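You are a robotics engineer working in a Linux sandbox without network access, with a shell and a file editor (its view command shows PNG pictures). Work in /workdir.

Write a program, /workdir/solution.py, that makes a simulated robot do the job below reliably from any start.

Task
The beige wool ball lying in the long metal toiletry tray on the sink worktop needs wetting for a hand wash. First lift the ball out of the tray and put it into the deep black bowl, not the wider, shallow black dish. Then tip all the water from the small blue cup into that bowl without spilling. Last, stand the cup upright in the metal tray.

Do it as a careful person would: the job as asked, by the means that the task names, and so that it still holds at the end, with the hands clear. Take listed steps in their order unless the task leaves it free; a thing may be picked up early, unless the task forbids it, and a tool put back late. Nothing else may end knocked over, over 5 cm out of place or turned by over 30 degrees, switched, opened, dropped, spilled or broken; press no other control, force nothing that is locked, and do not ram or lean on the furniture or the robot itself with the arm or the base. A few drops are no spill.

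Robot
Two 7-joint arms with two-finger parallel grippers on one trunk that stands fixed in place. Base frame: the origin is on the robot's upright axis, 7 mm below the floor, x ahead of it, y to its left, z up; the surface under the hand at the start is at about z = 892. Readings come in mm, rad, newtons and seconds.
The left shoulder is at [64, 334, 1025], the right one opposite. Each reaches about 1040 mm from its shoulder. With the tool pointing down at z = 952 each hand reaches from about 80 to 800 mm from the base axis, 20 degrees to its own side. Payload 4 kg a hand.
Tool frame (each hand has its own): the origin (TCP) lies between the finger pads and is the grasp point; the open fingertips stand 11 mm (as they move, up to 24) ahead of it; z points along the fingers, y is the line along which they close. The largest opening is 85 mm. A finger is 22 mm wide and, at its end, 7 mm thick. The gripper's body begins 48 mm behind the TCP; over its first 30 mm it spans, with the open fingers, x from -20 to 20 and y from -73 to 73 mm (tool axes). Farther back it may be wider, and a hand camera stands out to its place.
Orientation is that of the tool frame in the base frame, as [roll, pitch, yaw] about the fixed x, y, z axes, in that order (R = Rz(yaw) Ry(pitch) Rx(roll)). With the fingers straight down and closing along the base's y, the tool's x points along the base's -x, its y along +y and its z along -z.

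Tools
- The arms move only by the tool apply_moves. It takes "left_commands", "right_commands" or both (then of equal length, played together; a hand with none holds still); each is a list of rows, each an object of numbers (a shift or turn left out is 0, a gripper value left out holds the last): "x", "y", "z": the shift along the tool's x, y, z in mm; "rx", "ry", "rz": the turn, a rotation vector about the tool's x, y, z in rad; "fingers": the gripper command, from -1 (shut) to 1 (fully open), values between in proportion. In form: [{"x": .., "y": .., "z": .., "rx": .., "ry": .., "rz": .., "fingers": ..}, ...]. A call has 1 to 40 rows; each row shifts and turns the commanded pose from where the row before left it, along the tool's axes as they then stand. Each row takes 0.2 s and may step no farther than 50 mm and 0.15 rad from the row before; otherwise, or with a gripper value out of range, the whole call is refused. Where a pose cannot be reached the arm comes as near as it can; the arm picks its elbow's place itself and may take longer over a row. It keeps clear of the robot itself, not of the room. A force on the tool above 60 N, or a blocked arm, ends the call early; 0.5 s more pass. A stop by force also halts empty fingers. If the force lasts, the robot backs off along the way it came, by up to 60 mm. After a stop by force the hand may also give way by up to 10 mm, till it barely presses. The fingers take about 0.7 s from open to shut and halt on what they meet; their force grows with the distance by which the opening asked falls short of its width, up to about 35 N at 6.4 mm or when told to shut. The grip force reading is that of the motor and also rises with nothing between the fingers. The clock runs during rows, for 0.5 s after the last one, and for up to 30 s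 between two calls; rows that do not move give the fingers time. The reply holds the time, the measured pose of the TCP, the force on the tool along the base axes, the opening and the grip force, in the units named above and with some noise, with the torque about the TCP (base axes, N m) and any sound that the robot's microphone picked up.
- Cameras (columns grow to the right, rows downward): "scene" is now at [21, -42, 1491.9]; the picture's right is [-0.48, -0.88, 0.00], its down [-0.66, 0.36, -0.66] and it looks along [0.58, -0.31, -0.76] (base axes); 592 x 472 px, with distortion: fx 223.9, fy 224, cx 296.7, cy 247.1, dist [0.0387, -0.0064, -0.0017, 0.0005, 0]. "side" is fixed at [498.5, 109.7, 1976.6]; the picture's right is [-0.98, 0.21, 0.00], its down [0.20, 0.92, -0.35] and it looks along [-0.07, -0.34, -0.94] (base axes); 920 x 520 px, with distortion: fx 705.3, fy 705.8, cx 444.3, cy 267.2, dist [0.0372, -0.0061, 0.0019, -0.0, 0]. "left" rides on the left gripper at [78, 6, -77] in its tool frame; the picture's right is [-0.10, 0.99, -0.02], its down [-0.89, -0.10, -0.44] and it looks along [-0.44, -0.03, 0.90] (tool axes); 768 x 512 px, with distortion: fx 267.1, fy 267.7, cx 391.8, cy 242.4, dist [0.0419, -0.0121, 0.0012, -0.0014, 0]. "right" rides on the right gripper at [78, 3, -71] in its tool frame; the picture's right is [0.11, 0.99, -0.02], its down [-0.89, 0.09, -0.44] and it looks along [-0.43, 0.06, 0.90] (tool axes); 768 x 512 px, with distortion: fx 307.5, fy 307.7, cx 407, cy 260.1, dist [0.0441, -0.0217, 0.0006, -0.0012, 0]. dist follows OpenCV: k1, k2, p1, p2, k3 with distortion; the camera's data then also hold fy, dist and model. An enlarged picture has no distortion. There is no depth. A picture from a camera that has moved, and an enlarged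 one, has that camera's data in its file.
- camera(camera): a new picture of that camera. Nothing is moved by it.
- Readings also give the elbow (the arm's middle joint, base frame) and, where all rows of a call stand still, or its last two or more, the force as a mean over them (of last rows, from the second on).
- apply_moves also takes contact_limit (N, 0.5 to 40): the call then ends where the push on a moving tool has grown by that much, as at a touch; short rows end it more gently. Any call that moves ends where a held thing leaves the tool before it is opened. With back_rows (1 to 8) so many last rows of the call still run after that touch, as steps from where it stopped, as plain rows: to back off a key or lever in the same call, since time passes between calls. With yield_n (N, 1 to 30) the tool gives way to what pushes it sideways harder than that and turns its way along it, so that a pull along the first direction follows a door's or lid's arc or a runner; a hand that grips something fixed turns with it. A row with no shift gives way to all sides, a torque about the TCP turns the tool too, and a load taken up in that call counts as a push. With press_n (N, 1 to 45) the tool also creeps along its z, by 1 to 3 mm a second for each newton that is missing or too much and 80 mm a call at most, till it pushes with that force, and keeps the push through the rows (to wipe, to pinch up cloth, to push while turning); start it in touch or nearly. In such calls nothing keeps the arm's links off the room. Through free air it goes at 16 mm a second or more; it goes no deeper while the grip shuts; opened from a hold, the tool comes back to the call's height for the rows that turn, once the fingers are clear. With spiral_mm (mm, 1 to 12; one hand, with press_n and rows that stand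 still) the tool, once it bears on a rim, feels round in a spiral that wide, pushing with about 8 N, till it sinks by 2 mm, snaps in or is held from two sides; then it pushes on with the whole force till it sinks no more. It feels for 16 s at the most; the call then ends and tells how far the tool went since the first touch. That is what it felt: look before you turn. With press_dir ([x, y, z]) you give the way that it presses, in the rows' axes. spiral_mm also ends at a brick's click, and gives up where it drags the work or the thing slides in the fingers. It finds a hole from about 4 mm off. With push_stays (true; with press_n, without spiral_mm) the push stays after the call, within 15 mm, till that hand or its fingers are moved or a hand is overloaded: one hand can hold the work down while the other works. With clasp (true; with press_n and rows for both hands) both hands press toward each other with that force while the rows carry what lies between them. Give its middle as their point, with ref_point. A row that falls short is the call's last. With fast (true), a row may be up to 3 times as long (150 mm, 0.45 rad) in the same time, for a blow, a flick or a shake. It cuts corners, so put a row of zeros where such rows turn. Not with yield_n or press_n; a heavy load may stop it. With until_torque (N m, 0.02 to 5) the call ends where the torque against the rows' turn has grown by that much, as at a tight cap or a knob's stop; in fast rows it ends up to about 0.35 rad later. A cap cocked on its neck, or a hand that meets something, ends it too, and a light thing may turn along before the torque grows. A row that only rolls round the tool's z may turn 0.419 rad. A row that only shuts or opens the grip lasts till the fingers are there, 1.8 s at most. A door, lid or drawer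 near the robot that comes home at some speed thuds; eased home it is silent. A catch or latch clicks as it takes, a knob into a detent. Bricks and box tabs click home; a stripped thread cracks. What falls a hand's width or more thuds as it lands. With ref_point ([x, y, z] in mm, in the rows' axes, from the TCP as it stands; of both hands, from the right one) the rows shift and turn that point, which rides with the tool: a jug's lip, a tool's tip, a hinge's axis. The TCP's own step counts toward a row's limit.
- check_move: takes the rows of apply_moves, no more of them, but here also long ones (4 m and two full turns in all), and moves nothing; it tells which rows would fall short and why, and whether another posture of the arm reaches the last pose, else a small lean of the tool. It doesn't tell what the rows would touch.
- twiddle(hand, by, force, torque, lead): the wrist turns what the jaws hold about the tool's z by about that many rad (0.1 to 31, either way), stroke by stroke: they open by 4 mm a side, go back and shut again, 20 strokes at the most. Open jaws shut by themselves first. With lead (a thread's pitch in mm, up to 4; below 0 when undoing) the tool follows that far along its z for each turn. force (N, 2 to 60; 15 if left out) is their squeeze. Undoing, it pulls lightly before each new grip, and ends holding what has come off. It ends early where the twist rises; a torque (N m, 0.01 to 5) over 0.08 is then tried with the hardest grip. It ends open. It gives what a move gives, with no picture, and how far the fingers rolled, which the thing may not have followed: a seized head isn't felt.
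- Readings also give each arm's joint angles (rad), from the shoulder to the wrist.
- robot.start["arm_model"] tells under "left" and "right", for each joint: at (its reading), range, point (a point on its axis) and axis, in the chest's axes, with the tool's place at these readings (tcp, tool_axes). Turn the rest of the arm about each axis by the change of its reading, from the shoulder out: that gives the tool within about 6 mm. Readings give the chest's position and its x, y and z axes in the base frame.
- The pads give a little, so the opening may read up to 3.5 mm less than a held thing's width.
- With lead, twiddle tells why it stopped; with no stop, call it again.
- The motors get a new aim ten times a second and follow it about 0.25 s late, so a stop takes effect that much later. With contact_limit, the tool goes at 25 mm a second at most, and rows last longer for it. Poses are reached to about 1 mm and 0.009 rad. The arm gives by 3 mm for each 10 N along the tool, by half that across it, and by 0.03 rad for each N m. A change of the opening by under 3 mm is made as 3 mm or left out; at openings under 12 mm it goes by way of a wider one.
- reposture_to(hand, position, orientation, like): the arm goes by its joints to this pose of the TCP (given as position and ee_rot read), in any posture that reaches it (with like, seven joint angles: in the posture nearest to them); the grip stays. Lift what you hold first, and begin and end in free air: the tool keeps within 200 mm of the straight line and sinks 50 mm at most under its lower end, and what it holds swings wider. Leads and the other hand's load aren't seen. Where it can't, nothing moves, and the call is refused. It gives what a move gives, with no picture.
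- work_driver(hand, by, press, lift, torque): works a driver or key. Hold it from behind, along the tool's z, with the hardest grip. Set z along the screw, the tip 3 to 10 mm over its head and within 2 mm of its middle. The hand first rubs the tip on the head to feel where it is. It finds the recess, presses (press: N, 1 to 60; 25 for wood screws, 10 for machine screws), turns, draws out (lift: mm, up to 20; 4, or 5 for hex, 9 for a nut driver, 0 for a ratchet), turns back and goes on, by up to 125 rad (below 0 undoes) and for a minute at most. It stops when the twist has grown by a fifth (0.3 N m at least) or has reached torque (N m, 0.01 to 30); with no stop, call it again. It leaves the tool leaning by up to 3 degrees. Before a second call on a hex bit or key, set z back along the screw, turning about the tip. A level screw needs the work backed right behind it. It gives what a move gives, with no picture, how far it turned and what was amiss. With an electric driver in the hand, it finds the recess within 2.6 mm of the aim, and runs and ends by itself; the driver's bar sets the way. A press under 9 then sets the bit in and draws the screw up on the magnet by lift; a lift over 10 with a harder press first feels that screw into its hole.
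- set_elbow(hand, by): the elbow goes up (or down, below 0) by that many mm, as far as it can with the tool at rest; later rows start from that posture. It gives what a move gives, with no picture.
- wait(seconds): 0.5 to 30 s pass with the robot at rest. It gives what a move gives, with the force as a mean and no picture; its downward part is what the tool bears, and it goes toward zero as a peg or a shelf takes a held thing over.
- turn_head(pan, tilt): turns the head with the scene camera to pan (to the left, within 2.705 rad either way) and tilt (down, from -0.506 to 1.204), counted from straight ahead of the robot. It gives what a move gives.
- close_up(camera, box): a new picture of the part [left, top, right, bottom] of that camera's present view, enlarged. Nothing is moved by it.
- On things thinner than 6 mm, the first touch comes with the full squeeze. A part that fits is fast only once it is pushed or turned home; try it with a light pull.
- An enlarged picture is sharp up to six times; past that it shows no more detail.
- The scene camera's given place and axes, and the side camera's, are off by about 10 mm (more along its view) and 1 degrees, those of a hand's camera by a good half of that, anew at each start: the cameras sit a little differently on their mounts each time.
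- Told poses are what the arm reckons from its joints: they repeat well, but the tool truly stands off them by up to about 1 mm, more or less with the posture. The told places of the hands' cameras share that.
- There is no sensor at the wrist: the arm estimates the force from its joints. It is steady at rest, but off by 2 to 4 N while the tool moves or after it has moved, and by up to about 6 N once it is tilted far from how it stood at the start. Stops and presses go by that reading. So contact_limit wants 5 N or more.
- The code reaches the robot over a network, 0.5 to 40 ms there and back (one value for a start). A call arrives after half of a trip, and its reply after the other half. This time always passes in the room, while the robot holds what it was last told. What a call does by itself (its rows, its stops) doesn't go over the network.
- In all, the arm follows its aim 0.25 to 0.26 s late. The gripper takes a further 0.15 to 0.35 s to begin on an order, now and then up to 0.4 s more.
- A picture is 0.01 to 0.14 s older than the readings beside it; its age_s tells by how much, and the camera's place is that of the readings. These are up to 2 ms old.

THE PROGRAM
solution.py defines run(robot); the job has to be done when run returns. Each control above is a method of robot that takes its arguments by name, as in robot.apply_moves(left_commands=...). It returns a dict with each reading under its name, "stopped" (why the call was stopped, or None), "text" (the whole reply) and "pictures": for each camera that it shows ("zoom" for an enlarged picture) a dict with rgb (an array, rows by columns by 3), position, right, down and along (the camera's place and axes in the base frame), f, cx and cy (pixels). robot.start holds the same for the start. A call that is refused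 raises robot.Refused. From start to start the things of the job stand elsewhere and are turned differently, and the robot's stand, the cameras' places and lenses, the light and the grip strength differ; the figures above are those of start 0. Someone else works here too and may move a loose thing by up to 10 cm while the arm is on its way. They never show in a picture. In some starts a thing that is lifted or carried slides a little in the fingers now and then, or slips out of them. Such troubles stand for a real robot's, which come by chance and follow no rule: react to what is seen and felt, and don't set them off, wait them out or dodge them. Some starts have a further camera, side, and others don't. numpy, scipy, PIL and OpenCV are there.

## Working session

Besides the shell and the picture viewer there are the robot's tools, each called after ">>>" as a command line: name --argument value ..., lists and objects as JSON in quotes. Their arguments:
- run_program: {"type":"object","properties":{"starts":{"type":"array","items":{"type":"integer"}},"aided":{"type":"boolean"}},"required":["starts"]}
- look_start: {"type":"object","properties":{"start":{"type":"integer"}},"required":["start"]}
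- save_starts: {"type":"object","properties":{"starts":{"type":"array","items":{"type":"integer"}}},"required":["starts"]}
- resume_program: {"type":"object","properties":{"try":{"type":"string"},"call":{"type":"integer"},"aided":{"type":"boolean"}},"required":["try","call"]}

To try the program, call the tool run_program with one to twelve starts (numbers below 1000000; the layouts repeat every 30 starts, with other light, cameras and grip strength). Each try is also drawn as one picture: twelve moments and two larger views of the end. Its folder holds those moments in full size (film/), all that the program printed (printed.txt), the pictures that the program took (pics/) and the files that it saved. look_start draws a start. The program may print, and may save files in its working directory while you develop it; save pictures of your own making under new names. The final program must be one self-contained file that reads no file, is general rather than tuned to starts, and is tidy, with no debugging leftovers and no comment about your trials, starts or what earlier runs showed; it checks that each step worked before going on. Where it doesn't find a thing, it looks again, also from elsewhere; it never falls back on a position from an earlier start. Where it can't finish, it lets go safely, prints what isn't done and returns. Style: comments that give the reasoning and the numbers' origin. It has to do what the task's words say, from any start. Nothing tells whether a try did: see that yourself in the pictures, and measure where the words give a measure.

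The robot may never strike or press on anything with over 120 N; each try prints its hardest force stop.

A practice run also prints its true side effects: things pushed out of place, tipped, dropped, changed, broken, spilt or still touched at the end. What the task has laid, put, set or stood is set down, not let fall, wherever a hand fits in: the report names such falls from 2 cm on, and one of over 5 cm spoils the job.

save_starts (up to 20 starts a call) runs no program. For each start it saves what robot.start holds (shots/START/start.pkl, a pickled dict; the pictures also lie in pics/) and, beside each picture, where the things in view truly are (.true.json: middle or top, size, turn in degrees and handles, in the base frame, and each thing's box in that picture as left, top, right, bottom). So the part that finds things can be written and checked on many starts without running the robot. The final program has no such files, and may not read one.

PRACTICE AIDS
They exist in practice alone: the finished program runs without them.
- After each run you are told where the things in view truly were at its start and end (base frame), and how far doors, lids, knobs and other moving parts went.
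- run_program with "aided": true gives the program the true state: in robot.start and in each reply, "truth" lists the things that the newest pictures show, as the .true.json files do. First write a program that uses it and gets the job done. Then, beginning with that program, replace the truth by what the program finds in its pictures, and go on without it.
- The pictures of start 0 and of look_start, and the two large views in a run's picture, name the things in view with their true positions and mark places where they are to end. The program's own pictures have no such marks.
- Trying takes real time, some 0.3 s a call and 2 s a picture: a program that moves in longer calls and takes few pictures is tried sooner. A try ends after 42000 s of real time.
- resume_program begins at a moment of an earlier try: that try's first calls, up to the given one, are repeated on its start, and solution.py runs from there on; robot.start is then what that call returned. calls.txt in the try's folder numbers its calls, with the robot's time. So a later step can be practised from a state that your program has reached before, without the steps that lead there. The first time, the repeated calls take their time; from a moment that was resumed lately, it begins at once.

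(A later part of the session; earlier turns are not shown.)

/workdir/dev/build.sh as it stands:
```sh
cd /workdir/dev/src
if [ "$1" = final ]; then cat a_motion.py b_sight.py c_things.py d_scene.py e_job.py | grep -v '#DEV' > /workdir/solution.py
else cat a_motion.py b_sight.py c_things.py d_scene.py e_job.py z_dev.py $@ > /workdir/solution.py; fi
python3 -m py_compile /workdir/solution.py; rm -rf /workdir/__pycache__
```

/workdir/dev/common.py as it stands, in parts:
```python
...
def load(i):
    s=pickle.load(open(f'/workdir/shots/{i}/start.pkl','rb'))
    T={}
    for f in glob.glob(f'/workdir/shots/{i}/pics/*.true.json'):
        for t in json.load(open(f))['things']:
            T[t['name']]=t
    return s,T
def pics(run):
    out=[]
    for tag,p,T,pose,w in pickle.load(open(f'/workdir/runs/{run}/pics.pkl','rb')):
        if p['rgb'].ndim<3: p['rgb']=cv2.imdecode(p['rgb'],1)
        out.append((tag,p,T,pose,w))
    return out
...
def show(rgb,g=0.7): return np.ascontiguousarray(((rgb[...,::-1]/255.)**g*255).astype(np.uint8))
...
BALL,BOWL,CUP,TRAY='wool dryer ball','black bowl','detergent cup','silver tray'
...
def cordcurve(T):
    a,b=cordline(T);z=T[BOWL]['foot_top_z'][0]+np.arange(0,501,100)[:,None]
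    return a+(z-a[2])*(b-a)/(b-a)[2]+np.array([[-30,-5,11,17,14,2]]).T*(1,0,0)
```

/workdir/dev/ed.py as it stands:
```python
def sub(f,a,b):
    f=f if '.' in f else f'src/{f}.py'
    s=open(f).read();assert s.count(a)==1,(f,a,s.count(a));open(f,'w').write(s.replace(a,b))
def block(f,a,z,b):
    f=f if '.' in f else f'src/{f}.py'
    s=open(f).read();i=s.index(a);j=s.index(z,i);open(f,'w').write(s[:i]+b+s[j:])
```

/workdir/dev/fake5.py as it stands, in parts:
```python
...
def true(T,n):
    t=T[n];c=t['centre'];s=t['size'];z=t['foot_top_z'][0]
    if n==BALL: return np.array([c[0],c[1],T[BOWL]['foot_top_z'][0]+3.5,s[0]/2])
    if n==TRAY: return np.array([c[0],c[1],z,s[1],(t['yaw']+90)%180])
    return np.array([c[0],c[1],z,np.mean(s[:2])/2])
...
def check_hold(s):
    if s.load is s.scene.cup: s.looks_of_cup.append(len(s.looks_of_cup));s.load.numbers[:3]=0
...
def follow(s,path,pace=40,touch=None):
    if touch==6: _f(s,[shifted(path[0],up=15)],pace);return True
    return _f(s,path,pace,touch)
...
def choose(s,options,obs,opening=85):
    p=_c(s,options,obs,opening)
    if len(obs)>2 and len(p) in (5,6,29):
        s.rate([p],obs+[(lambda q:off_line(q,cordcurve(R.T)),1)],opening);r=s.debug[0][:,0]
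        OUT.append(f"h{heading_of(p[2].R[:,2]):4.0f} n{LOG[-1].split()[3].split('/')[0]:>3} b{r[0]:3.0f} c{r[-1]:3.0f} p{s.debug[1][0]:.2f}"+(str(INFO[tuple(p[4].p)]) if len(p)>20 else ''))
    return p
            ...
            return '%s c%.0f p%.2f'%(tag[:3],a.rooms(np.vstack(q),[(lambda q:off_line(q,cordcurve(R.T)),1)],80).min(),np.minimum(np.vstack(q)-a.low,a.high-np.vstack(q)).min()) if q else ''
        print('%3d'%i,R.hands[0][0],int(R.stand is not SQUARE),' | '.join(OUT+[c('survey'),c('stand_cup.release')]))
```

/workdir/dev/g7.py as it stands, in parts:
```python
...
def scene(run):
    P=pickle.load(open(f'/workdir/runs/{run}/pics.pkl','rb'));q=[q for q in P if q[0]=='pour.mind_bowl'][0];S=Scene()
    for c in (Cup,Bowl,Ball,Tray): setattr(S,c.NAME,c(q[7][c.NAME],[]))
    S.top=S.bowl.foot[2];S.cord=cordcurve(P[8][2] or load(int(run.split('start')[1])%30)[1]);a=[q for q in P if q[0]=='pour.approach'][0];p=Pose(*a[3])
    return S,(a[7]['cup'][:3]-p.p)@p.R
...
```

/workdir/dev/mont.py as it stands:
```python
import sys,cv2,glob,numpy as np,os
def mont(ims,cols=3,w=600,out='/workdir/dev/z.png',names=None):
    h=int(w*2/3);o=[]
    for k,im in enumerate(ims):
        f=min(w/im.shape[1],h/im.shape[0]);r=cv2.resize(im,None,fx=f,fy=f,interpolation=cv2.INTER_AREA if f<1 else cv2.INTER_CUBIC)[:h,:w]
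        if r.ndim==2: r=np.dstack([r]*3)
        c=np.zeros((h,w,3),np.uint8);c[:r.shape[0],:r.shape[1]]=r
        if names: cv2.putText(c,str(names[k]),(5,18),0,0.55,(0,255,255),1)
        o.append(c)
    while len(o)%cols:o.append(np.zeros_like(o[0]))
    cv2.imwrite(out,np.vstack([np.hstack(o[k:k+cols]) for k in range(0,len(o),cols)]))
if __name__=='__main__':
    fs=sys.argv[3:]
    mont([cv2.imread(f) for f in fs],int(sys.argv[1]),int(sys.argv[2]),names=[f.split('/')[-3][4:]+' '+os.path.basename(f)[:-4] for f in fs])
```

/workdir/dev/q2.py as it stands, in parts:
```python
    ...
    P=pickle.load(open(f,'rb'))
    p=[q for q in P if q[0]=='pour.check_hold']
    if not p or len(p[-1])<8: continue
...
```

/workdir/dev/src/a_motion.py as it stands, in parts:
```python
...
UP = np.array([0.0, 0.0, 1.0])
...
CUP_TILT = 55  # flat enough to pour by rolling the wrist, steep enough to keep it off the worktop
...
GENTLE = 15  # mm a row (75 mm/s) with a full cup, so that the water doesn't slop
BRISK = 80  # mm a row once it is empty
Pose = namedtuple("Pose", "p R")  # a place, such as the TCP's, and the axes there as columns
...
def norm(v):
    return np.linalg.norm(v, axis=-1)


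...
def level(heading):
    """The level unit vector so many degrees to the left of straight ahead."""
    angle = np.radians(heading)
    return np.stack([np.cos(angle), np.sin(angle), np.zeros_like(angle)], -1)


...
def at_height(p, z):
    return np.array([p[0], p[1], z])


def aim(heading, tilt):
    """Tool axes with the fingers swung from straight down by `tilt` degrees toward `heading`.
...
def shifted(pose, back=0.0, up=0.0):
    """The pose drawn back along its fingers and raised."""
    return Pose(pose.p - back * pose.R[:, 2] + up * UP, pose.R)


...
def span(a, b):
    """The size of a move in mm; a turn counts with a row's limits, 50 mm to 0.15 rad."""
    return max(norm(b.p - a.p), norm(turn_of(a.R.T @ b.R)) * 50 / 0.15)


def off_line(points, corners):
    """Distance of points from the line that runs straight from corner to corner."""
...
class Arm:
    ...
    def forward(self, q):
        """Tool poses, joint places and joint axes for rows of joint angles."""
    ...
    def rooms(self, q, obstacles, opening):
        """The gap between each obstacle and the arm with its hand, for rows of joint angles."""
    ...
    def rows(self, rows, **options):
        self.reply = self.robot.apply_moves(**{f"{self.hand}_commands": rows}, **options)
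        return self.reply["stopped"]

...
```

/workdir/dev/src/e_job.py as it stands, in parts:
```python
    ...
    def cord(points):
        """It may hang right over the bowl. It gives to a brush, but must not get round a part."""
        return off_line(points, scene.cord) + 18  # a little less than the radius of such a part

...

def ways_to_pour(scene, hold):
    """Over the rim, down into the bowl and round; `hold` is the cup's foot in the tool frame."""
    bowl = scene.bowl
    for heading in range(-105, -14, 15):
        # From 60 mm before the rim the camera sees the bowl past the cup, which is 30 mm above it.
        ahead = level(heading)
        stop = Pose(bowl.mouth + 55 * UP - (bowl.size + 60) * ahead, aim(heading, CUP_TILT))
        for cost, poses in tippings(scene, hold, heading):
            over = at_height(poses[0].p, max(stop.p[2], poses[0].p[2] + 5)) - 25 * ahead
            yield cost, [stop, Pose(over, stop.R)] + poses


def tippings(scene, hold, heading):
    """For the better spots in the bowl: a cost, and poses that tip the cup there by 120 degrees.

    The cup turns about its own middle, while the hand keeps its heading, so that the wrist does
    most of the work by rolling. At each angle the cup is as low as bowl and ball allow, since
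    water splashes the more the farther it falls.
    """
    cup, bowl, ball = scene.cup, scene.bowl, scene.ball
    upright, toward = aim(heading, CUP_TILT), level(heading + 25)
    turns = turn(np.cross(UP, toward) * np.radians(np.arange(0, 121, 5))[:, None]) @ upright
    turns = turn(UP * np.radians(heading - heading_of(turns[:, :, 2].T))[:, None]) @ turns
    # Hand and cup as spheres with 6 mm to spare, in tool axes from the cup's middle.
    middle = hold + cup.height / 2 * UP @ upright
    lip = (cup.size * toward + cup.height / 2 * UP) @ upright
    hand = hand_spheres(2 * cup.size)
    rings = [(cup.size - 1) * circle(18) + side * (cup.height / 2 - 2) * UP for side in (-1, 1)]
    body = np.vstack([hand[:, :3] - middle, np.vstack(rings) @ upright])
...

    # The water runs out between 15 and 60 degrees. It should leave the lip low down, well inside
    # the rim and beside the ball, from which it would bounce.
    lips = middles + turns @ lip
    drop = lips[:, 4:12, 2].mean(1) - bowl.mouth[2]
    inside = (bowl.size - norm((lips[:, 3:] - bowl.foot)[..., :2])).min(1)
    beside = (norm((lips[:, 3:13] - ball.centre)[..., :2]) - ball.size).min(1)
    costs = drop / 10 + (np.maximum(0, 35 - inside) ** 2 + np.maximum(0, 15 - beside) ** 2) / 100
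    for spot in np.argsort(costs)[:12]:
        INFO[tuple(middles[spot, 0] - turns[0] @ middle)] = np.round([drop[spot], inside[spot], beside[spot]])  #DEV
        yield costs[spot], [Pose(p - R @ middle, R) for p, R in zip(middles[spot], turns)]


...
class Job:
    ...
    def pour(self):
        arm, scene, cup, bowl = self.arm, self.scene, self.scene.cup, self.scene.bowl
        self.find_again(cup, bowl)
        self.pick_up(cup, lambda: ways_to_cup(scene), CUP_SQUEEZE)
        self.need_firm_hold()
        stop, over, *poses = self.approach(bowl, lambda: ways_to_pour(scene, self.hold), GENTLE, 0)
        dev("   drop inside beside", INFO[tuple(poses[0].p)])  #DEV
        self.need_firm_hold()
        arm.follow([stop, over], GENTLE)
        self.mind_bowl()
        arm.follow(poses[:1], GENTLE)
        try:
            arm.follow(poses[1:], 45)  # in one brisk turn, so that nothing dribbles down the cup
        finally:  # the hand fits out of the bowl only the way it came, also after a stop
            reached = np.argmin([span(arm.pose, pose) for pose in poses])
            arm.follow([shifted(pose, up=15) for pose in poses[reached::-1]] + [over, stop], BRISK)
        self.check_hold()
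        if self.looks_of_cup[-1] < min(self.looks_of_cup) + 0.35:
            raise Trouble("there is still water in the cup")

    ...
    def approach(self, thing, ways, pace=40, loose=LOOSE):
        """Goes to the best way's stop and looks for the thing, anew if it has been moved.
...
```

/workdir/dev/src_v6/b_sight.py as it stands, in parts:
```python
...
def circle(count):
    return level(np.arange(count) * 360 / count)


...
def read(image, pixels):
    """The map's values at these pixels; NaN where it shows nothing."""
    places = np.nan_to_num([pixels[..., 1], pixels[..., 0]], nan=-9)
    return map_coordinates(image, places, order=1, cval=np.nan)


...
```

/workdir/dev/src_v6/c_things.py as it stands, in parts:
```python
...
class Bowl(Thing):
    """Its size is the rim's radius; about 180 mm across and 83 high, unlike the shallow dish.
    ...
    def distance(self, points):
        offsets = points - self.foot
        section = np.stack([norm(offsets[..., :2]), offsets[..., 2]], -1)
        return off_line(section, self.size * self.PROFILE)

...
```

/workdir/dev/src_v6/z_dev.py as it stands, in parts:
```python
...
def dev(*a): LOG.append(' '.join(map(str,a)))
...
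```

```bash
cd /workdir/dev; python3 - <<'E'
from ed import *
block('e_job','def ways_to_pour','    cup, bowl, ball = scene.cup, scene.bowl, scene.ball\n    upright','''def ways_to_pour(scene, hold):
    """Into the bowl, round, and straight out again; `hold` is the cup's foot in the tool frame."""
    bowl = scene.bowl
    # With less swerve the cup gets lower; with more the hand stays flatter, clear of the cord.
    for heading, swerve in itertools.product(range(-90, -14, 15), (25, 45)):
        # From 60 mm before the rim the camera sees the bowl past the cup, which is 30 mm above it.
        ahead = level(heading)
        stop = Pose(bowl.mouth + 55 * UP - (bowl.size + 60) * ahead, aim(heading, CUP_TILT))
        for cost, poses in tippings(scene, hold, heading, swerve):
            over = at_height(poses[0].p, max(stop.p[2], poses[0].p[2] + 5)) - 25 * ahead
            yield cost + swerve / 25, [stop, Pose(over, stop.R), *poses, shifted(stop, up=20)]


def tippings(scene, hold, heading, swerve):
    """For the better spots in the bowl: a cost, and poses that tip the cup there by 120 degrees.

    It tips about its own middle, toward `swerve` degrees left of the hand's heading. The hand
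    keeps that heading, so that the wrist does most of the work by rolling. At each angle the cup
    is as low as bowl and ball allow, since water splashes the more the farther it falls.
    """
''')
sub('e_job','level(heading + 25)','level(heading + swerve)')
sub('e_job','np.argsort(costs)[:12]','np.argsort(costs)[:10]')
block('e_job','        stop, over, *poses = self.approach','        dev("   drop','''        ways = partial(ways_to_pour, scene)
        stop, over, *poses, away = self.approach(
            bowl, lambda: ways_to_pour(scene, self.hold), GENTLE, loose=0)
'''.split('\n',1)[1])
block('e_job','        finally:  # the hand fits','        self.check_hold()\n        if self.looks','''        except Trouble:  # from midway the hand fits out of the bowl only the way it came
            reached = np.argmin([span(arm.pose, pose) for pose in poses])
            arm.follow(poses[reached::-1] + [over, stop])
            raise
        arm.follow([away], BRISK)  # the cup's mouth is up again before it passes the rim
''')
sub('fake5.py','(5,6,29)','(5,6,30)')
sub('fake5.py',"(str(INFO[tuple(p[4].p)]) if","(str(INFO[tuple(p[4].p)])+' span %.0f'%span(p[4],p[-2]) if")
sub('fake5.py',"        print('%3d'%i,","""        q=[q for t,q in R.trace if t=='pour.follow'][-1];B=Bowl(true(R.T,BOWL),[]);P=a.forward(q)[0];up=P.R@P.R[-1][2]
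        ring=np.vstack([true(R.T,CUP)[3]*circle(12)+z*UP for z in (-21,10)])@P.R[-1]+(0,0,5);k=np.argmax(up[:,2]>0)
        OUT.append('out b%.0f cup%.0f c%.0f up@%.0f'%(*a.rooms(q,[(B.distance,1)],68).min(1),B.distance(P.p[:,None]+ring@P.R.swapaxes(1,2)).min(),*a.rooms(q,[(lambda q:off_line(q,cordcurve(R.T)),1)],68).min(1),B.size-norm((P.p[k]-B.foot)[:2])))
        print('%3d'%i,""")
E
(python3 fake5.py $(seq 0 2 29) > o1.txt 2>&1 &  python3 fake5.py $(seq 1 2 29) > o2.txt 2>&1; wait); sort -n o1.txt o2.txt | awk -F'|' '{print substr($1,1,4) "|" $2 "|" $4 "|" $6}'
```

```text
  0 | h-105 n216 b 10 c 89 p0.25 | h -45 n 80 b 16 c 55 p0.19[-13.  36.  30.] span 914 | out b19 cup31 c122 up@37 
  1 | h-105 n181 b  9 c 20 p0.52 | h -75 n 74 b  7 c 18 p0.22[-6. 31. 25.] span 914 | out b12 cup18 c68 up@22 
  2 | h -60 n140 b 14 c134 p0.42 | h -15 n 75 b 10 c106 p0.40[-15.  28.  35.] span 914 | out b13 cup29 c121 up@45 
  3 | h -90 n129 b  6 c 21 p0.40 | h -75 n 89 b  7 c 24 p0.24[-3. 28. 32.] span 826 | out b22 cup30 c49 up@43 
  4 | h-105 n208 b  9 c 99 p0.30 | h -45 n 84 b 16 c111 p0.28[-12.  35.  30.] span 914 | out b20 cup31 c134 up@36 
  5 | h -90 n189 b 11 c112 p0.32 | h -30 n 96 b 11 c112 p0.33[-7. 36. 34.] span 914 | out b21 cup31 c125 up@35 
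  6 | h -90 n 86 b  7 c 16 p0.14 | h -60 n 59 b  8 c  4 p0.26[-3. 33. 38.] span 914 | out b14 cup18 c38 up@24 
  7 | h -90 n175 b  8 c105 p0.33 | h -30 n 96 b  9 c 99 p0.32[-6. 34. 33.] span 914 | out b22 cup30 c127 up@32 
  8 | h -60 n116 b 14 c131 p0.26 | h -15 n 57 b  9 c108 p0.38[-17.  29.  36.] span 914 | out b11 cup28 c134 up@46 
  9 | h -60 n145 b 15 c 98 p0.40 | h -15 n 75 b  8 c 94 p0.33[-20.  30.  37.] span 914 | out b10 cup28 c107 up@49 
 10 | h-105 n156 b  7 c 26 p0.56 | h -60 n 74 b  8 c 30 p0.11[-10.  28.  31.] span 914 | out b14 cup21 c66 up@24 
 11 | h-105 n200 b  9 c102 p0.27 | h -30 n 84 b 11 c106 p0.21[-6. 35. 35.] span 914 | out b22 cup31 c114 up@33 
 12 | h-105 n165 b  6 c 16 p0.32 | h -75 n 81 b  8 c 10 p0.29[-3. 31. 39.] span 914 | out b18 cup21 c52 up@27 
 13 | h -90 n189 b 10 c 71 p0.32 | h -30 n 94 b 10 c 50 p0.26[-7. 35. 34.] span 914 | out b22 cup31 c99 up@34 
 14 | h-105 n216 b 10 c105 p0.27 | h -30 n 79 b 11 c115 p0.18[-7. 35. 35.] span 914 | out b22 cup31 c127 up@34 
 15 | h -90 n172 b  8 c 29 p0.59 | h -60 n 73 b  9 c 29 p0.37[-7. 29. 26.] span 914 | out b15 cup22 c67 up@25 
 16 | h -75 n174 b 14 c112 p0.36 | h -30 n 95 b 13 c 92 p0.37[-9. 28. 41.] span 914 | out b15 cup29 c142 up@42 
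 17 | h -90 n189 b 11 c113 p0.39 | h -30 n 87 b 11 c 79 p0.26[-7. 36. 34.] span 914 | out b21 cup31 c120 up@35 
 18 | h -90 n194 b 14 c 27 p0.30 | h -45 n101 b 10 c 22 p0.45[-15.  31.  37.] span 914 | out b18 cup27 c38 up@39 
 19 | h-105 n200 b  8 c 73 p0.29 | h -30 n 81 b 10 c 45 p0.22[-6. 34. 35.] span 914 | out b22 cup30 c103 up@32 
 20 | h -90 n 87 b  7 c -4 p0.27 | h -60 n 67 b  6 c  0 p0.20[-3. 34. 39.] span 826 | out b9 cup20 c35 up@32 
 21 | h -75 n174 b 15 c 38 p0.35 | h -30 n 95 b 12 c 40 p0.38[-10.  29.  42.] span 914 | out b14 cup28 c52 up@43 
 22 | h -75 n147 b 14 c  4 p0.33 | h -60 n 93 b  7 c 15 p0.19[-2. 30. 34.] span 826 | out b20 cup27 c51 up@41 
 23 | h -90 n 72 b  8 c  8 p0.18 | h -75 n 52 b  6 c 15 p0.12[-2. 32. 34.] span 826 | out b15 cup24 c42 up@37 
 24 | h-105 n208 b  9 c104 p0.39 | h -45 n 85 b 16 c111 p0.20[-12.  35.  30.] span 914 | out b19 cup31 c129 up@36 
 25 | h -90 n203 b 14 c 42 p0.30 | h -30 n 97 b 10 c 36 p0.29[-9. 28. 44.] span 914 | out b16 cup29 c45 up@41 
 26 | h -75 n135 b 11 c117 p0.22 | h -15 n 76 b 15 c104 p0.33[-14.  36.  31.] span 914 | out b18 cup30 c113 up@38 
 27 | h -75 n174 b 15 c138 p0.43 | h -30 n113 b 11 c104 p0.28[-10.  29.  43.] span 914 | out b13 cup28 c153 up@44 
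 28 | h -60 n100 b 11 c108 p0.38 | h -15 n 57 b  8 c 97 p0.48[-4. 34. 31.] span 914 | out b21 cup27 c107 up@29 
 29 | h -75 n174 b 14 c129 p0.39 | h -30 n 95 b 12 c130 p0.39[-9. 28. 42.] span 914 | out b15 cup29 c138 up@42 
```

```bash
cd /workdir/dev; python3 - <<'E'
from ed import *
sub('e_job','INFO[tuple(middles[spot, 0] - turns[0] @ middle)]','INFO[tuple(middles[spot, -1] - turns[-1] @ middle)]')
sub('e_job','INFO[tuple(poses[0].p)]','INFO[tuple(poses[-1].p)], "span %.0f" % span(poses[0], poses[-1])')
sub('fake5.py','INFO[tuple(p[4].p)]','INFO[tuple(p[-2].p)]')
E
for sw in '25, 45' '25, 35, 45' ; do sed -i -E "s/range\(-90, -14, 15\), \([0-9, ]*\)\)/range(-90, -14, 15), ($sw))/" src/e_job.py; echo $sw; (python3 fake5.py 1 3 6 12 > o1.txt 2>&1 &  python3 fake5.py 18 20 22 23 > o2.txt 2>&1; wait); sort -n o1.txt o2.txt | awk -F'|' '{print substr($1,1,4) "|" $4 "|" $6}'; done
```

```text
25, 45
  1 | h -75 n 74 b  7 c 18 p0.22[-6. 31. 25.] span 914 | out b12 cup18 c68 up@22 
  3 | h -75 n 89 b  7 c 24 p0.24[-3. 28. 32.] span 826 | out b22 cup30 c49 up@43 
  6 | h -60 n 59 b  8 c  4 p0.26[-7. 35. 25.] span 914 | out b14 cup18 c38 up@24 
 12 | h -75 n 81 b  8 c 10 p0.29[-7. 33. 27.] span 914 | out b18 cup21 c52 up@27 
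 18 | h -45 n101 b 10 c 22 p0.45[-15.  31.  37.] span 914 | out b18 cup27 c38 up@39 
 20 | h -60 n 67 b  6 c  0 p0.20[-3. 34. 39.] span 826 | out b9 cup20 c35 up@32 
 22 | h -60 n 93 b  7 c 15 p0.19[-2. 30. 34.] span 826 | out b20 cup27 c51 up@41 
 23 | h -75 n 52 b  6 c 15 p0.12[-2. 32. 34.] span 826 | out b15 cup24 c42 up@37 
25, 35, 45
  1 | h -75 n114 b  8 c 20 p0.22[-8. 27. 32.] span 867 | out b19 cup27 c61 up@38 
  3 | h -75 n139 b  7 c 23 p0.26[-5. 32. 27.] span 867 | out b13 cup21 c58 up@34 
  6 | h -60 n 91 b  8 c  7 p0.26[-8. 31. 35.] span 867 | out b22 cup26 c34 up@40 
 12 | h -75 n123 b  9 c 13 p0.27[-9. 29. 34.] span 867 | out b23 cup29 c45 up@44 
 18 | h -60 n154 b 10 c 25 p0.36[-16.  29.  34.] span 867 | out b15 cup29 c53 up@52 
 20 | h -60 n102 b  6 c  0 p0.20[-3. 34. 39.] span 826 | out b9 cup20 c35 up@32 
 22 | h -60 n143 b  9 c 10 p0.21[-5. 31. 29.] span 867 | out b22 cup26 c47 up@41 
 23 | h -75 n 83 b  7 c 11 p0.14[-5. 33. 28.] span 867 | out b19 cup22 c44 up@37 
```

```bash
cd /workdir/dev; python3 - <<'E'
from ed import *
block('e_job','    # With less swerve the cup','        # From 60 mm before','''    for heading in range(-90, -14, 15):
''')
sub('e_job','in tippings(scene, hold, heading, swerve)','in tippings(scene, hold, heading)')
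sub('e_job','def tippings(scene, hold, heading, swerve)','def tippings(scene, hold, heading)')
sub('e_job','cost + swerve / 25','cost')
block('e_job','    It tips about its own middle','    """\n    cup, bowl, ball = scene.cup, scene.bowl, scene.ball\n    upright','''    It tips about its own middle, ahead and a little to the left: straight ahead would swing the
    hand up into the cord, and farther left down onto the rim. The hand keeps its heading, so that
    the wrist does most of the work by rolling. At each angle the cup is as low as bowl and ball
    allow, since water splashes the more the farther it falls.
''')
sub('e_job','level(heading + swerve)','level(heading + 35)')
sub('e_job','np.argsort(costs)[:10]','np.argsort(costs)[:15]')
E
(python3 fake5.py $(seq 0 2 29) > o1.txt 2>&1 &  python3 fake5.py $(seq 1 2 29) > o2.txt 2>&1; wait); sort -n o1.txt o2.txt | awk -F'|' '{print substr($1,1,4) "|" $4 "|" $6 $9}' | sed 's/span 867//'; bash build.sh
```

```text
  0 | h -45 n 60 b  9 c 55 p0.19[-17.  35.  30.]  | out b20 cup32 c125 up@45 
  1 | h -75 n 60 b  8 c 20 p0.22[-8. 27. 32.]  | out b19 cup27 c61 up@38 
  2 | h -15 n 59 b 11 c106 p0.40[-21.  28.  35.]  | out b14 cup31 c123 up@53 
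  3 | h -75 n 74 b  7 c 23 p0.26[-5. 32. 27.]  | out b13 cup21 c58 up@34 
  4 | h -45 n 73 b  8 c114 p0.28[-17.  35.  30.]  | out b21 cup32 c139 up@44 
  5 | h -30 n 75 b 11 c109 p0.29[-16.  36.  27.]  | out b16 cup31 c124 up@49 
  6 | h -60 n 52 b  8 c  7 p0.26[-8. 31. 35.]  | out b22 cup26 c34 up@40 
  7 | h -30 n 75 b  9 c 99 p0.32[-16.  35.  26.]  | out b19 cup32 c125 up@46 
  8 | h -15 n 45 b 10 c108 p0.38[-22.  28.  36.]  | out b13 cup31 c140 up@55 
  9 | h -15 n 60 b  8 c 94 p0.33[-24.  29.  37.]  | out b11 cup30 c107 up@58 
 10 | h -60 n 60 b  8 c 22 p0.11[-9. 34. 27.]  | out b22 cup30 c54 up@39 
 11 | h -45 n 60 b  8 c114 p0.21[-17.  35.  30.]  | out b21 cup32 c135 up@44 
 12 | h -75 n 61 b  9 c 13 p0.27[-9. 29. 34.]  | out b23 cup29 c45 up@44 
 13 | h -30 n 75 b 11 c 50 p0.26[-16.  36.  27.]  | out b17 cup32 c96 up@48 
 14 | h -45 n 60 b  9 c120 p0.18[-17.  35.  30.]  | out b20 cup32 c145 up@45 
 15 | h -60 n 60 b  7 c 28 p0.37[-2. 39. 20.]  | out b9 cup20 c64 up@29 
 16 | h -30 n 75 b 11 c 92 p0.35[-14.  38.  30.]  | out b17 cup29 c140 up@49 
 17 | h -30 n 65 b 11 c 79 p0.21[-16.  36.  27.]  | out b16 cup31 c119 up@49 
 18 | h -60 n 80 b 10 c 25 p0.36[-16.  29.  34.]  | out b15 cup29 c53 up@52 
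 19 | h -45 n 60 b  8 c 45 p0.22[-17.  34.  30.]  | out b22 cup32 c113 up@43 
 20 | h -75 n 54 b  7 c -1 p0.12[-6. 33. 28.]  | out b18 cup22 c42 up@37 
 21 | h -45 n 74 b  9 c 40 p0.38[-17.  29.  31.]  | out b12 cup31 c65 up@57 
 22 | h -60 n 73 b  9 c 10 p0.21[-5. 31. 29.]  | out b22 cup26 c47 up@41 
 23 | h -75 n 47 b  7 c 11 p0.14[-5. 33. 28.]  | out b19 cup22 c44 up@37 
 24 | h -45 n 70 b  8 c115 p0.20[-17.  35.  30.]  | out b21 cup32 c136 up@44 
 25 | h -45 n 75 b 10 c 47 p0.36[-21.  28.  35.]  | out b13 cup31 c63 up@54 
 26 | h -15 n 60 b  9 c104 p0.33[-17.  36.  31.]  | out b19 cup32 c119 up@46 
 27 | h -45 n 89 b  8 c104 p0.36[-18.  29.  32.]  | out b11 cup30 c169 up@58 
 28 | h -15 n 45 b 14 c 92 p0.48[-9. 34. 25.]  | out b22 cup32 c107 up@43 
 29 | h -45 n 75 b  9 c138 p0.39[-17.  29.  31.]  | out b13 cup31 c138 up@56 
```

>>> run_program --starts '[20,50,80,6,12,52]' --aided true

```text
start 20: the program ran to its end; ended at 126 s after 68 calls; force stops 0; side effects: none; picture: runs/068_start20/film.png
truly, at the start (base frame, mm): wool dryer ball middle [868.0, -120.0, 1014.0], turned -79.0 degrees; black bowl middle [450.0, -341.0, 1020.0], turned 82.0 degrees; detergent cup middle [282.0, -151.0, 990.0], turned 20.0 degrees; silver tray middle [878.0, -202.0, 983.0], turned -178.0 degrees; hair dryer cord middle [363.0, -322.0, 999.0]; hair drawer middle [464.0, -238.0, 833.0], slid to 0.0 (shut 0.0, open 400.0); hair dryer stand middle [722.0, -297.0, 1279.0], turned -178.0 degrees
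truly, at the end (base frame, mm): wool dryer ball middle [467.0, -369.0, 1016.0], turned -87.0 degrees; black bowl middle [450.0, -341.0, 1020.0], turned 82.0 degrees; detergent cup middle [872.0, -126.0, 995.0], turned 52.0 degrees; silver tray middle [878.0, -202.0, 983.0], turned -178.0 degrees; hair oil bottle middle [870.0, -235.0, 1059.0], turned -108.0 degrees; hair dryer stand middle [722.0, -297.0, 1279.0], turned -178.0 degrees; hand cream tube middle [888.0, -298.0, 1082.0], turned -123.0 degrees; cold tap middle [887.0, 220.0, 1019.0], turned to 0.0 degrees (shut 0.0, open 120.0); faucet spout middle [821.0, 278.0, 1083.0], turned to 0.0 degrees (shut -40.0, open 40.0)
truly, parts that move: hair drawer slides from 0 (shut) to 400 (open) mm: 0 at the start, 0 to 0 on the way, 0 at the end; faucet spout turns from -40 (shut) to 40 (open) degrees: 0 at the start, 0 to 0 on the way, 0 at the end; cold tap turns from 0 (shut) to 120 (open) degrees: 0 at the start, 0 to 0 on the way, 0 at the end; washing machine power button slides from 0 (shut) to 4 (open) mm: -0 at the start, -0 to -0 on the way, -0 at the end
All steps are done.

start 50: the program ran to its end; ended at 125 s after 68 calls; force stops 0; side effects: none; picture: runs/068_start50/film.png
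truly, at the start (base frame, mm): wool dryer ball middle [868.0, -120.0, 1014.0], turned -79.0 degrees; black bowl middle [450.0, -341.0, 1020.0], turned 82.0 degrees; detergent cup middle [282.0, -151.0, 990.0], turned 20.0 degrees; silver tray middle [878.0, -202.0, 983.0], turned -178.0 degrees; hair dryer cord middle [363.0, -322.0, 999.0]; hair drawer middle [464.0, -238.0, 833.0], slid to 0.0 (shut 0.0, open 400.0); hair dryer stand middle [722.0, -297.0, 1279.0], turned -178.0 degrees
truly, at the end (base frame, mm): wool dryer ball middle [448.0, -361.0, 1016.0], turned -127.0 degrees; black bowl middle [450.0, -341.0, 1020.0], turned 82.0 degrees; detergent cup middle [874.0, -126.0, 995.0], turned 50.0 degrees; silver tray middle [878.0, -202.0, 983.0], turned -178.0 degrees; hair oil bottle middle [870.0, -235.0, 1059.0], turned -108.0 degrees; hair dryer stand middle [722.0, -297.0, 1279.0], turned -178.0 degrees; hand cream tube middle [888.0, -298.0, 1082.0], turned -123.0 degrees; cold tap middle [887.0, 220.0, 1019.0], turned to 0.0 degrees (shut 0.0, open 120.0); faucet spout middle [821.0, 278.0, 1083.0], turned to 0.0 degrees (shut -40.0, open 40.0)
truly, parts that move: hair drawer slides from 0 (shut) to 400 (open) mm: 0 at the start, 0 to 0 on the way, 0 at the end; faucet spout turns from -40 (shut) to 40 (open) degrees: 0 at the start, 0 to 0 on the way, 0 at the end; cold tap turns from 0 (shut) to 120 (open) degrees: 0 at the start, 0 to 0 on the way, 0 at the end
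All steps are done.

start 80: the program ran to its end; ended at 149 s after 83 calls; force stops 0; side effects: none; picture: runs/068_start80/film.png
truly, at the start (base frame, mm): wool dryer ball middle [868.0, -120.0, 1014.0], turned -79.0 degrees; black bowl middle [450.0, -341.0, 1020.0], turned 82.0 degrees; detergent cup middle [282.0, -151.0, 990.0], turned 20.0 degrees; silver tray middle [878.0, -202.0, 983.0], turned -178.0 degrees; hair dryer cord middle [361.0, -301.0, 1005.0]; hair drawer middle [464.0, -238.0, 833.0], slid to 0.0 (shut 0.0, open 400.0); hair dryer stand middle [722.0, -297.0, 1279.0], turned -178.0 degrees
truly, at the end (base frame, mm): wool dryer ball middle [441.0, -368.0, 1016.0], turned -135.0 degrees; black bowl middle [449.0, -341.0, 1020.0], turned 82.0 degrees; detergent cup middle [877.0, -133.0, 995.0], turned 42.0 degrees; silver tray middle [878.0, -202.0, 983.0], turned -178.0 degrees; hair oil bottle middle [870.0, -235.0, 1059.0], turned -108.0 degrees; hair dryer stand middle [722.0, -297.0, 1279.0], turned -178.0 degrees; hand cream tube middle [888.0, -298.0, 1082.0], turned -123.0 degrees; cold tap middle [887.0, 220.0, 1019.0], turned to 0.0 degrees (shut 0.0, open 120.0); faucet spout middle [821.0, 278.0, 1083.0], turned to 0.0 degrees (shut -40.0, open 40.0)
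truly, parts that move: hair drawer slides from 0 (shut) to 400 (open) mm: 0 at the start, 0 to 0 on the way, 0 at the end; faucet spout turns from -40 (shut) to 40 (open) degrees: 0 at the start, 0 to 0 on the way, 0 at the end; cold tap turns from 0 (shut) to 120 (open) degrees: 0 at the start, 0 to 0 on the way, 0 at the end
Trouble: the cup has slid down in the fingers
All steps are done.

start 6: the program ran to its end; ended at 145 s after 83 calls; force stops 0; side effects: none; picture: runs/068_start6/film.png
truly, at the start (base frame, mm): wool dryer ball middle [937.0, -70.0, 1014.0], turned 0.0 degrees; black bowl middle [575.0, -333.0, 1019.0], turned 15.0 degrees; detergent cup middle [398.0, -146.0, 990.0], turned -118.0 degrees; silver tray middle [946.0, -166.0, 984.0], turned -171.0 degrees; hair dryer cord middle [452.0, -302.0, 1000.0]; hair drawer middle [546.0, -220.0, 836.0], slid to 0.0 (shut 0.0, open 393.0); hair dryer stand middle [804.0, -262.0, 1274.0], turned -174.0 degrees
truly, at the end (base frame, mm): wool dryer ball middle [573.0, -346.0, 1016.0], turned -49.0 degrees; black bowl middle [575.0, -333.0, 1019.0], turned 15.0 degrees; detergent cup middle [934.0, -91.0, 995.0], turned -82.0 degrees; silver tray middle [946.0, -166.0, 984.0], turned -171.0 degrees; hair oil bottle middle [943.0, -199.0, 1051.0], turned -101.0 degrees; hair dryer stand middle [804.0, -262.0, 1274.0], turned -174.0 degrees; hand cream tube middle [967.0, -259.0, 1073.0], turned -116.0 degrees; cold tap middle [933.0, 255.0, 1018.0], turned to 0.0 degrees (shut 0.0, open 120.0); faucet spout middle [865.0, 307.0, 1082.0], turned to 0.0 degrees (shut -40.0, open 40.0)
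truly, parts that move: hair drawer slides from 0 (shut) to 393 (open) mm: 0 at the start, 0 to 0 on the way, 0 at the end; cold tap turns from 0 (shut) to 120 (open) degrees: 0 at the start, 0 to 0 on the way, 0 at the end; faucet spout turns from -40 (shut) to 40 (open) degrees: 0 at the start, 0 to 0 on the way, 0 at the end; washing machine power button slides from 0 (shut) to 4 (open) mm: -0 at the start, -0 to -0 on the way, -0 at the end
Trouble: the cup has slid down in the fingers
All steps are done.

start 12: the program ran to its end; ended at 126 s after 71 calls; force stops 0; side effects: none; picture: runs/068_start12/film.png
truly, at the start (base frame, mm): wool dryer ball middle [840.0, -195.0, 985.0], turned 103.0 degrees; black bowl middle [452.0, -407.0, 990.0], turned -64.0 degrees; detergent cup middle [281.0, -203.0, 961.0], turned -50.0 degrees; silver tray middle [850.0, -292.0, 955.0], turned -179.0 degrees; hair dryer stand middle [693.0, -380.0, 1241.0], turned -179.0 degrees; hair dryer cord middle [344.0, -388.0, 971.0]; hair drawer middle [445.0, -316.0, 809.0], slid to 0.0 (shut 0.0, open 388.0); hair oil bottle middle [842.0, -323.0, 1023.0], turned -109.0 degrees; hand cream tube middle [858.0, -385.0, 1051.0], turned -124.0 degrees; washing machine power button middle [653.0, -751.0, 1095.0], slid to -0.0 (shut 0.0, open 4.0)
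truly, at the end (base frame, mm): wool dryer ball middle [478.0, -428.0, 987.0], turned 37.0 degrees; black bowl middle [452.0, -407.0, 990.0], turned -64.0 degrees; detergent cup middle [850.0, -218.0, 965.0], turned -35.0 degrees; silver tray middle [850.0, -292.0, 955.0], turned -179.0 degrees; hair oil bottle middle [842.0, -323.0, 1023.0], turned -109.0 degrees; hand cream tube middle [858.0, -385.0, 1051.0], turned -124.0 degrees; hair dryer stand middle [693.0, -380.0, 1241.0], turned -179.0 degrees; cold tap middle [868.0, 116.0, 989.0], turned to 0.0 degrees (shut 0.0, open 120.0); faucet spout middle [805.0, 174.0, 1051.0], turned to 0.0 degrees (shut -40.0, open 40.0); hot tap middle [866.0, 245.0, 989.0], turned to 0.0 degrees (shut 0.0, open 120.0)
truly, parts that move: hair drawer slides from 0 (shut) to 388 (open) mm: 0 at the start, 0 to 0 on the way, 0 at the end; washing machine power button slides from 0 (shut) to 4 (open) mm: -0 at the start, -0 to -0 on the way, -0 at the end; hair dryer switch slides from 0 (shut) to 25 (open) mm: 0 at the start, 0 to 0 on the way, 0 at the end; faucet spout turns from -40 (shut) to 40 (open) degrees: 0 at the start, 0 to 0 on the way, 0 at the end; cold tap turns from 0 (shut) to 120 (open) degrees: 0 at the start, 0 to 0 on the way, 0 at the end; hot tap turns from 0 (shut) to 120 (open) degrees: 0 at the start, 0 to 0 on the way, 0 at the end
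All steps are done.

start 52: the program ran to its end; ended at 127 s after 68 calls; force stops 0; side effects: none; picture: runs/068_start52/film.png
truly, at the start (base frame, mm): wool dryer ball middle [889.0, -77.0, 1029.0], turned 92.0 degrees; black bowl middle [494.0, -305.0, 1034.0], turned -82.0 degrees; detergent cup middle [465.0, -121.0, 1005.0], turned -42.0 degrees; silver tray middle [911.0, -165.0, 998.0], turned -174.0 degrees; hair dryer cord middle [406.0, -314.0, 1015.0]; hair drawer middle [502.0, -230.0, 849.0], slid to 0.0 (shut 0.0, open 399.0); hair dryer stand middle [763.0, -270.0, 1293.0], turned -174.0 degrees; faucet spout middle [821.0, 308.0, 1098.0], turned to 0.0 degrees (shut -40.0, open 40.0)
truly, at the end (base frame, mm): wool dryer ball middle [475.0, -339.0, 1031.0], turned 21.0 degrees; black bowl middle [494.0, -305.0, 1034.0], turned -82.0 degrees; detergent cup middle [902.0, -90.0, 1009.0], turned -10.0 degrees; silver tray middle [911.0, -165.0, 998.0], turned -174.0 degrees; hair oil bottle middle [906.0, -198.0, 1069.0], turned -104.0 degrees; hair dryer stand middle [763.0, -270.0, 1293.0], turned -174.0 degrees; hand cream tube middle [928.0, -260.0, 1096.0], turned -119.0 degrees; cold tap middle [891.0, 256.0, 1033.0], turned to 0.0 degrees (shut 0.0, open 120.0); faucet spout middle [821.0, 308.0, 1098.0], turned to 0.0 degrees (shut -40.0, open 40.0)
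truly, parts that move: hair drawer slides from 0 (shut) to 399 (open) mm: 0 at the start, 0 to 0 on the way, 0 at the end; faucet spout turns from -40 (shut) to 40 (open) degrees: 0 at the start, 0 to 0 on the way, 0 at the end; cold tap turns from 0 (shut) to 120 (open) degrees: 0 at the start, 0 to 0 on the way, 0 at the end
All steps are done.
```

```bash
cd /workdir/dev; rm -rf src_v6; cp -r src src_v6; cat > q6.py <<'E'
from common import *
from mont import mont
import sys
ims=[];names=[]
for d in sorted(sum((glob.glob(f'/workdir/runs/{a}*') for a in sys.argv[1:]),[])):
    P=pickle.load(open(d+'/pics.pkl','rb'));C=[np.array(q[2]['hair dryer cord']['corners']) for q in P if 'hair dryer cord' in q[2]]
    L=open(d+'/log.txt').read().split('\n');t=[float(l.split()[1]) for l in open(d+'/calls.txt') if 'apply_moves' in l]
    print(d[14:],'cord',C and int(max(np.linalg.norm(c-C[0],axis=1).max() for c in C)),[l.split('beside')[1].split('span')[0] for l in L if 'drop' in l][-1],[l.split('room')[1] for l in L if 'plan' in l][-3][:48],[l.split('bare')[1] for l in L if 'bare' in l][-4:-2],np.diff(t[-8:]).round(1))
    q=[q for q in P if q[0]=='pour.check_hold'][-1];ims.append(show(cv2.imdecode(q[1]['rgb'],1))[60:,200:600]);names.append(d[14:])
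    ims.append(show(cv2.imdecode(P[-1][1]['rgb'],1))[60:,200:600]);names.append('end')
o=[cv2.putText(cv2.resize(i,(320,360)),n,(4,16),0,.5,(0,255,255)) for i,n in zip(ims,names)]
while len(o)%6:o.append(0*o[0])
cv2.imwrite('z.png',np.vstack([np.hstack(o[k:k+6]) for k in range(0,len(o),6)]))
E
python3 q6.py 068
```

```text
068_start12 cord 0  [-3. 30. 25.]   [  7.  77. 338.  30. 202. 140.] play 0.20 miss  [' -0.37', ' 0.35'] [5.7 3.5 2.4 2.2 2.8 1.4 1.9]
068_start20 cord 1230  [ 4. 39. 15.]   [ 17. 159. 423.  12. 131. 105.] play 0.35 miss  [' 0.18', ' 1.27'] [5.9 3.6 2.5 2.3 2.9 1.4 1.9]
068_start50 cord 518  [-8. 39. 27.]   [ 12. 156. 420.  10. 131. 104.] play 0.35 miss  [' 0.21', ' 0.95'] [5.8 3.6 2.3 2.1 3.1 1.4 1.7]
068_start52 cord 0  [-11.  36.  42.]   [  6. 139. 402.  34. 160.  97.] play 0.30 miss  [' 0.13', ' 0.93'] [5.7 3.4 2.3 2.4 2.8 1.4 1.8]
068_start6 cord 0  [-6. 30. 28.]   [  8.  92. 354.  22. 223. 155.] play 0.31 miss  [' 0.05', ' 1.04'] [5.7 3.4 2.4 2.5 2.8 1.5 1.7]
068_start80 cord 2  [-8. 32. 33.]   [  4. 117. 382.   5. 151.  92.] play 0.21 miss  [' -0.04', ' 0.44'] [5.7 3.4 2.3 2.2 2.5 1.4 1.7]
```

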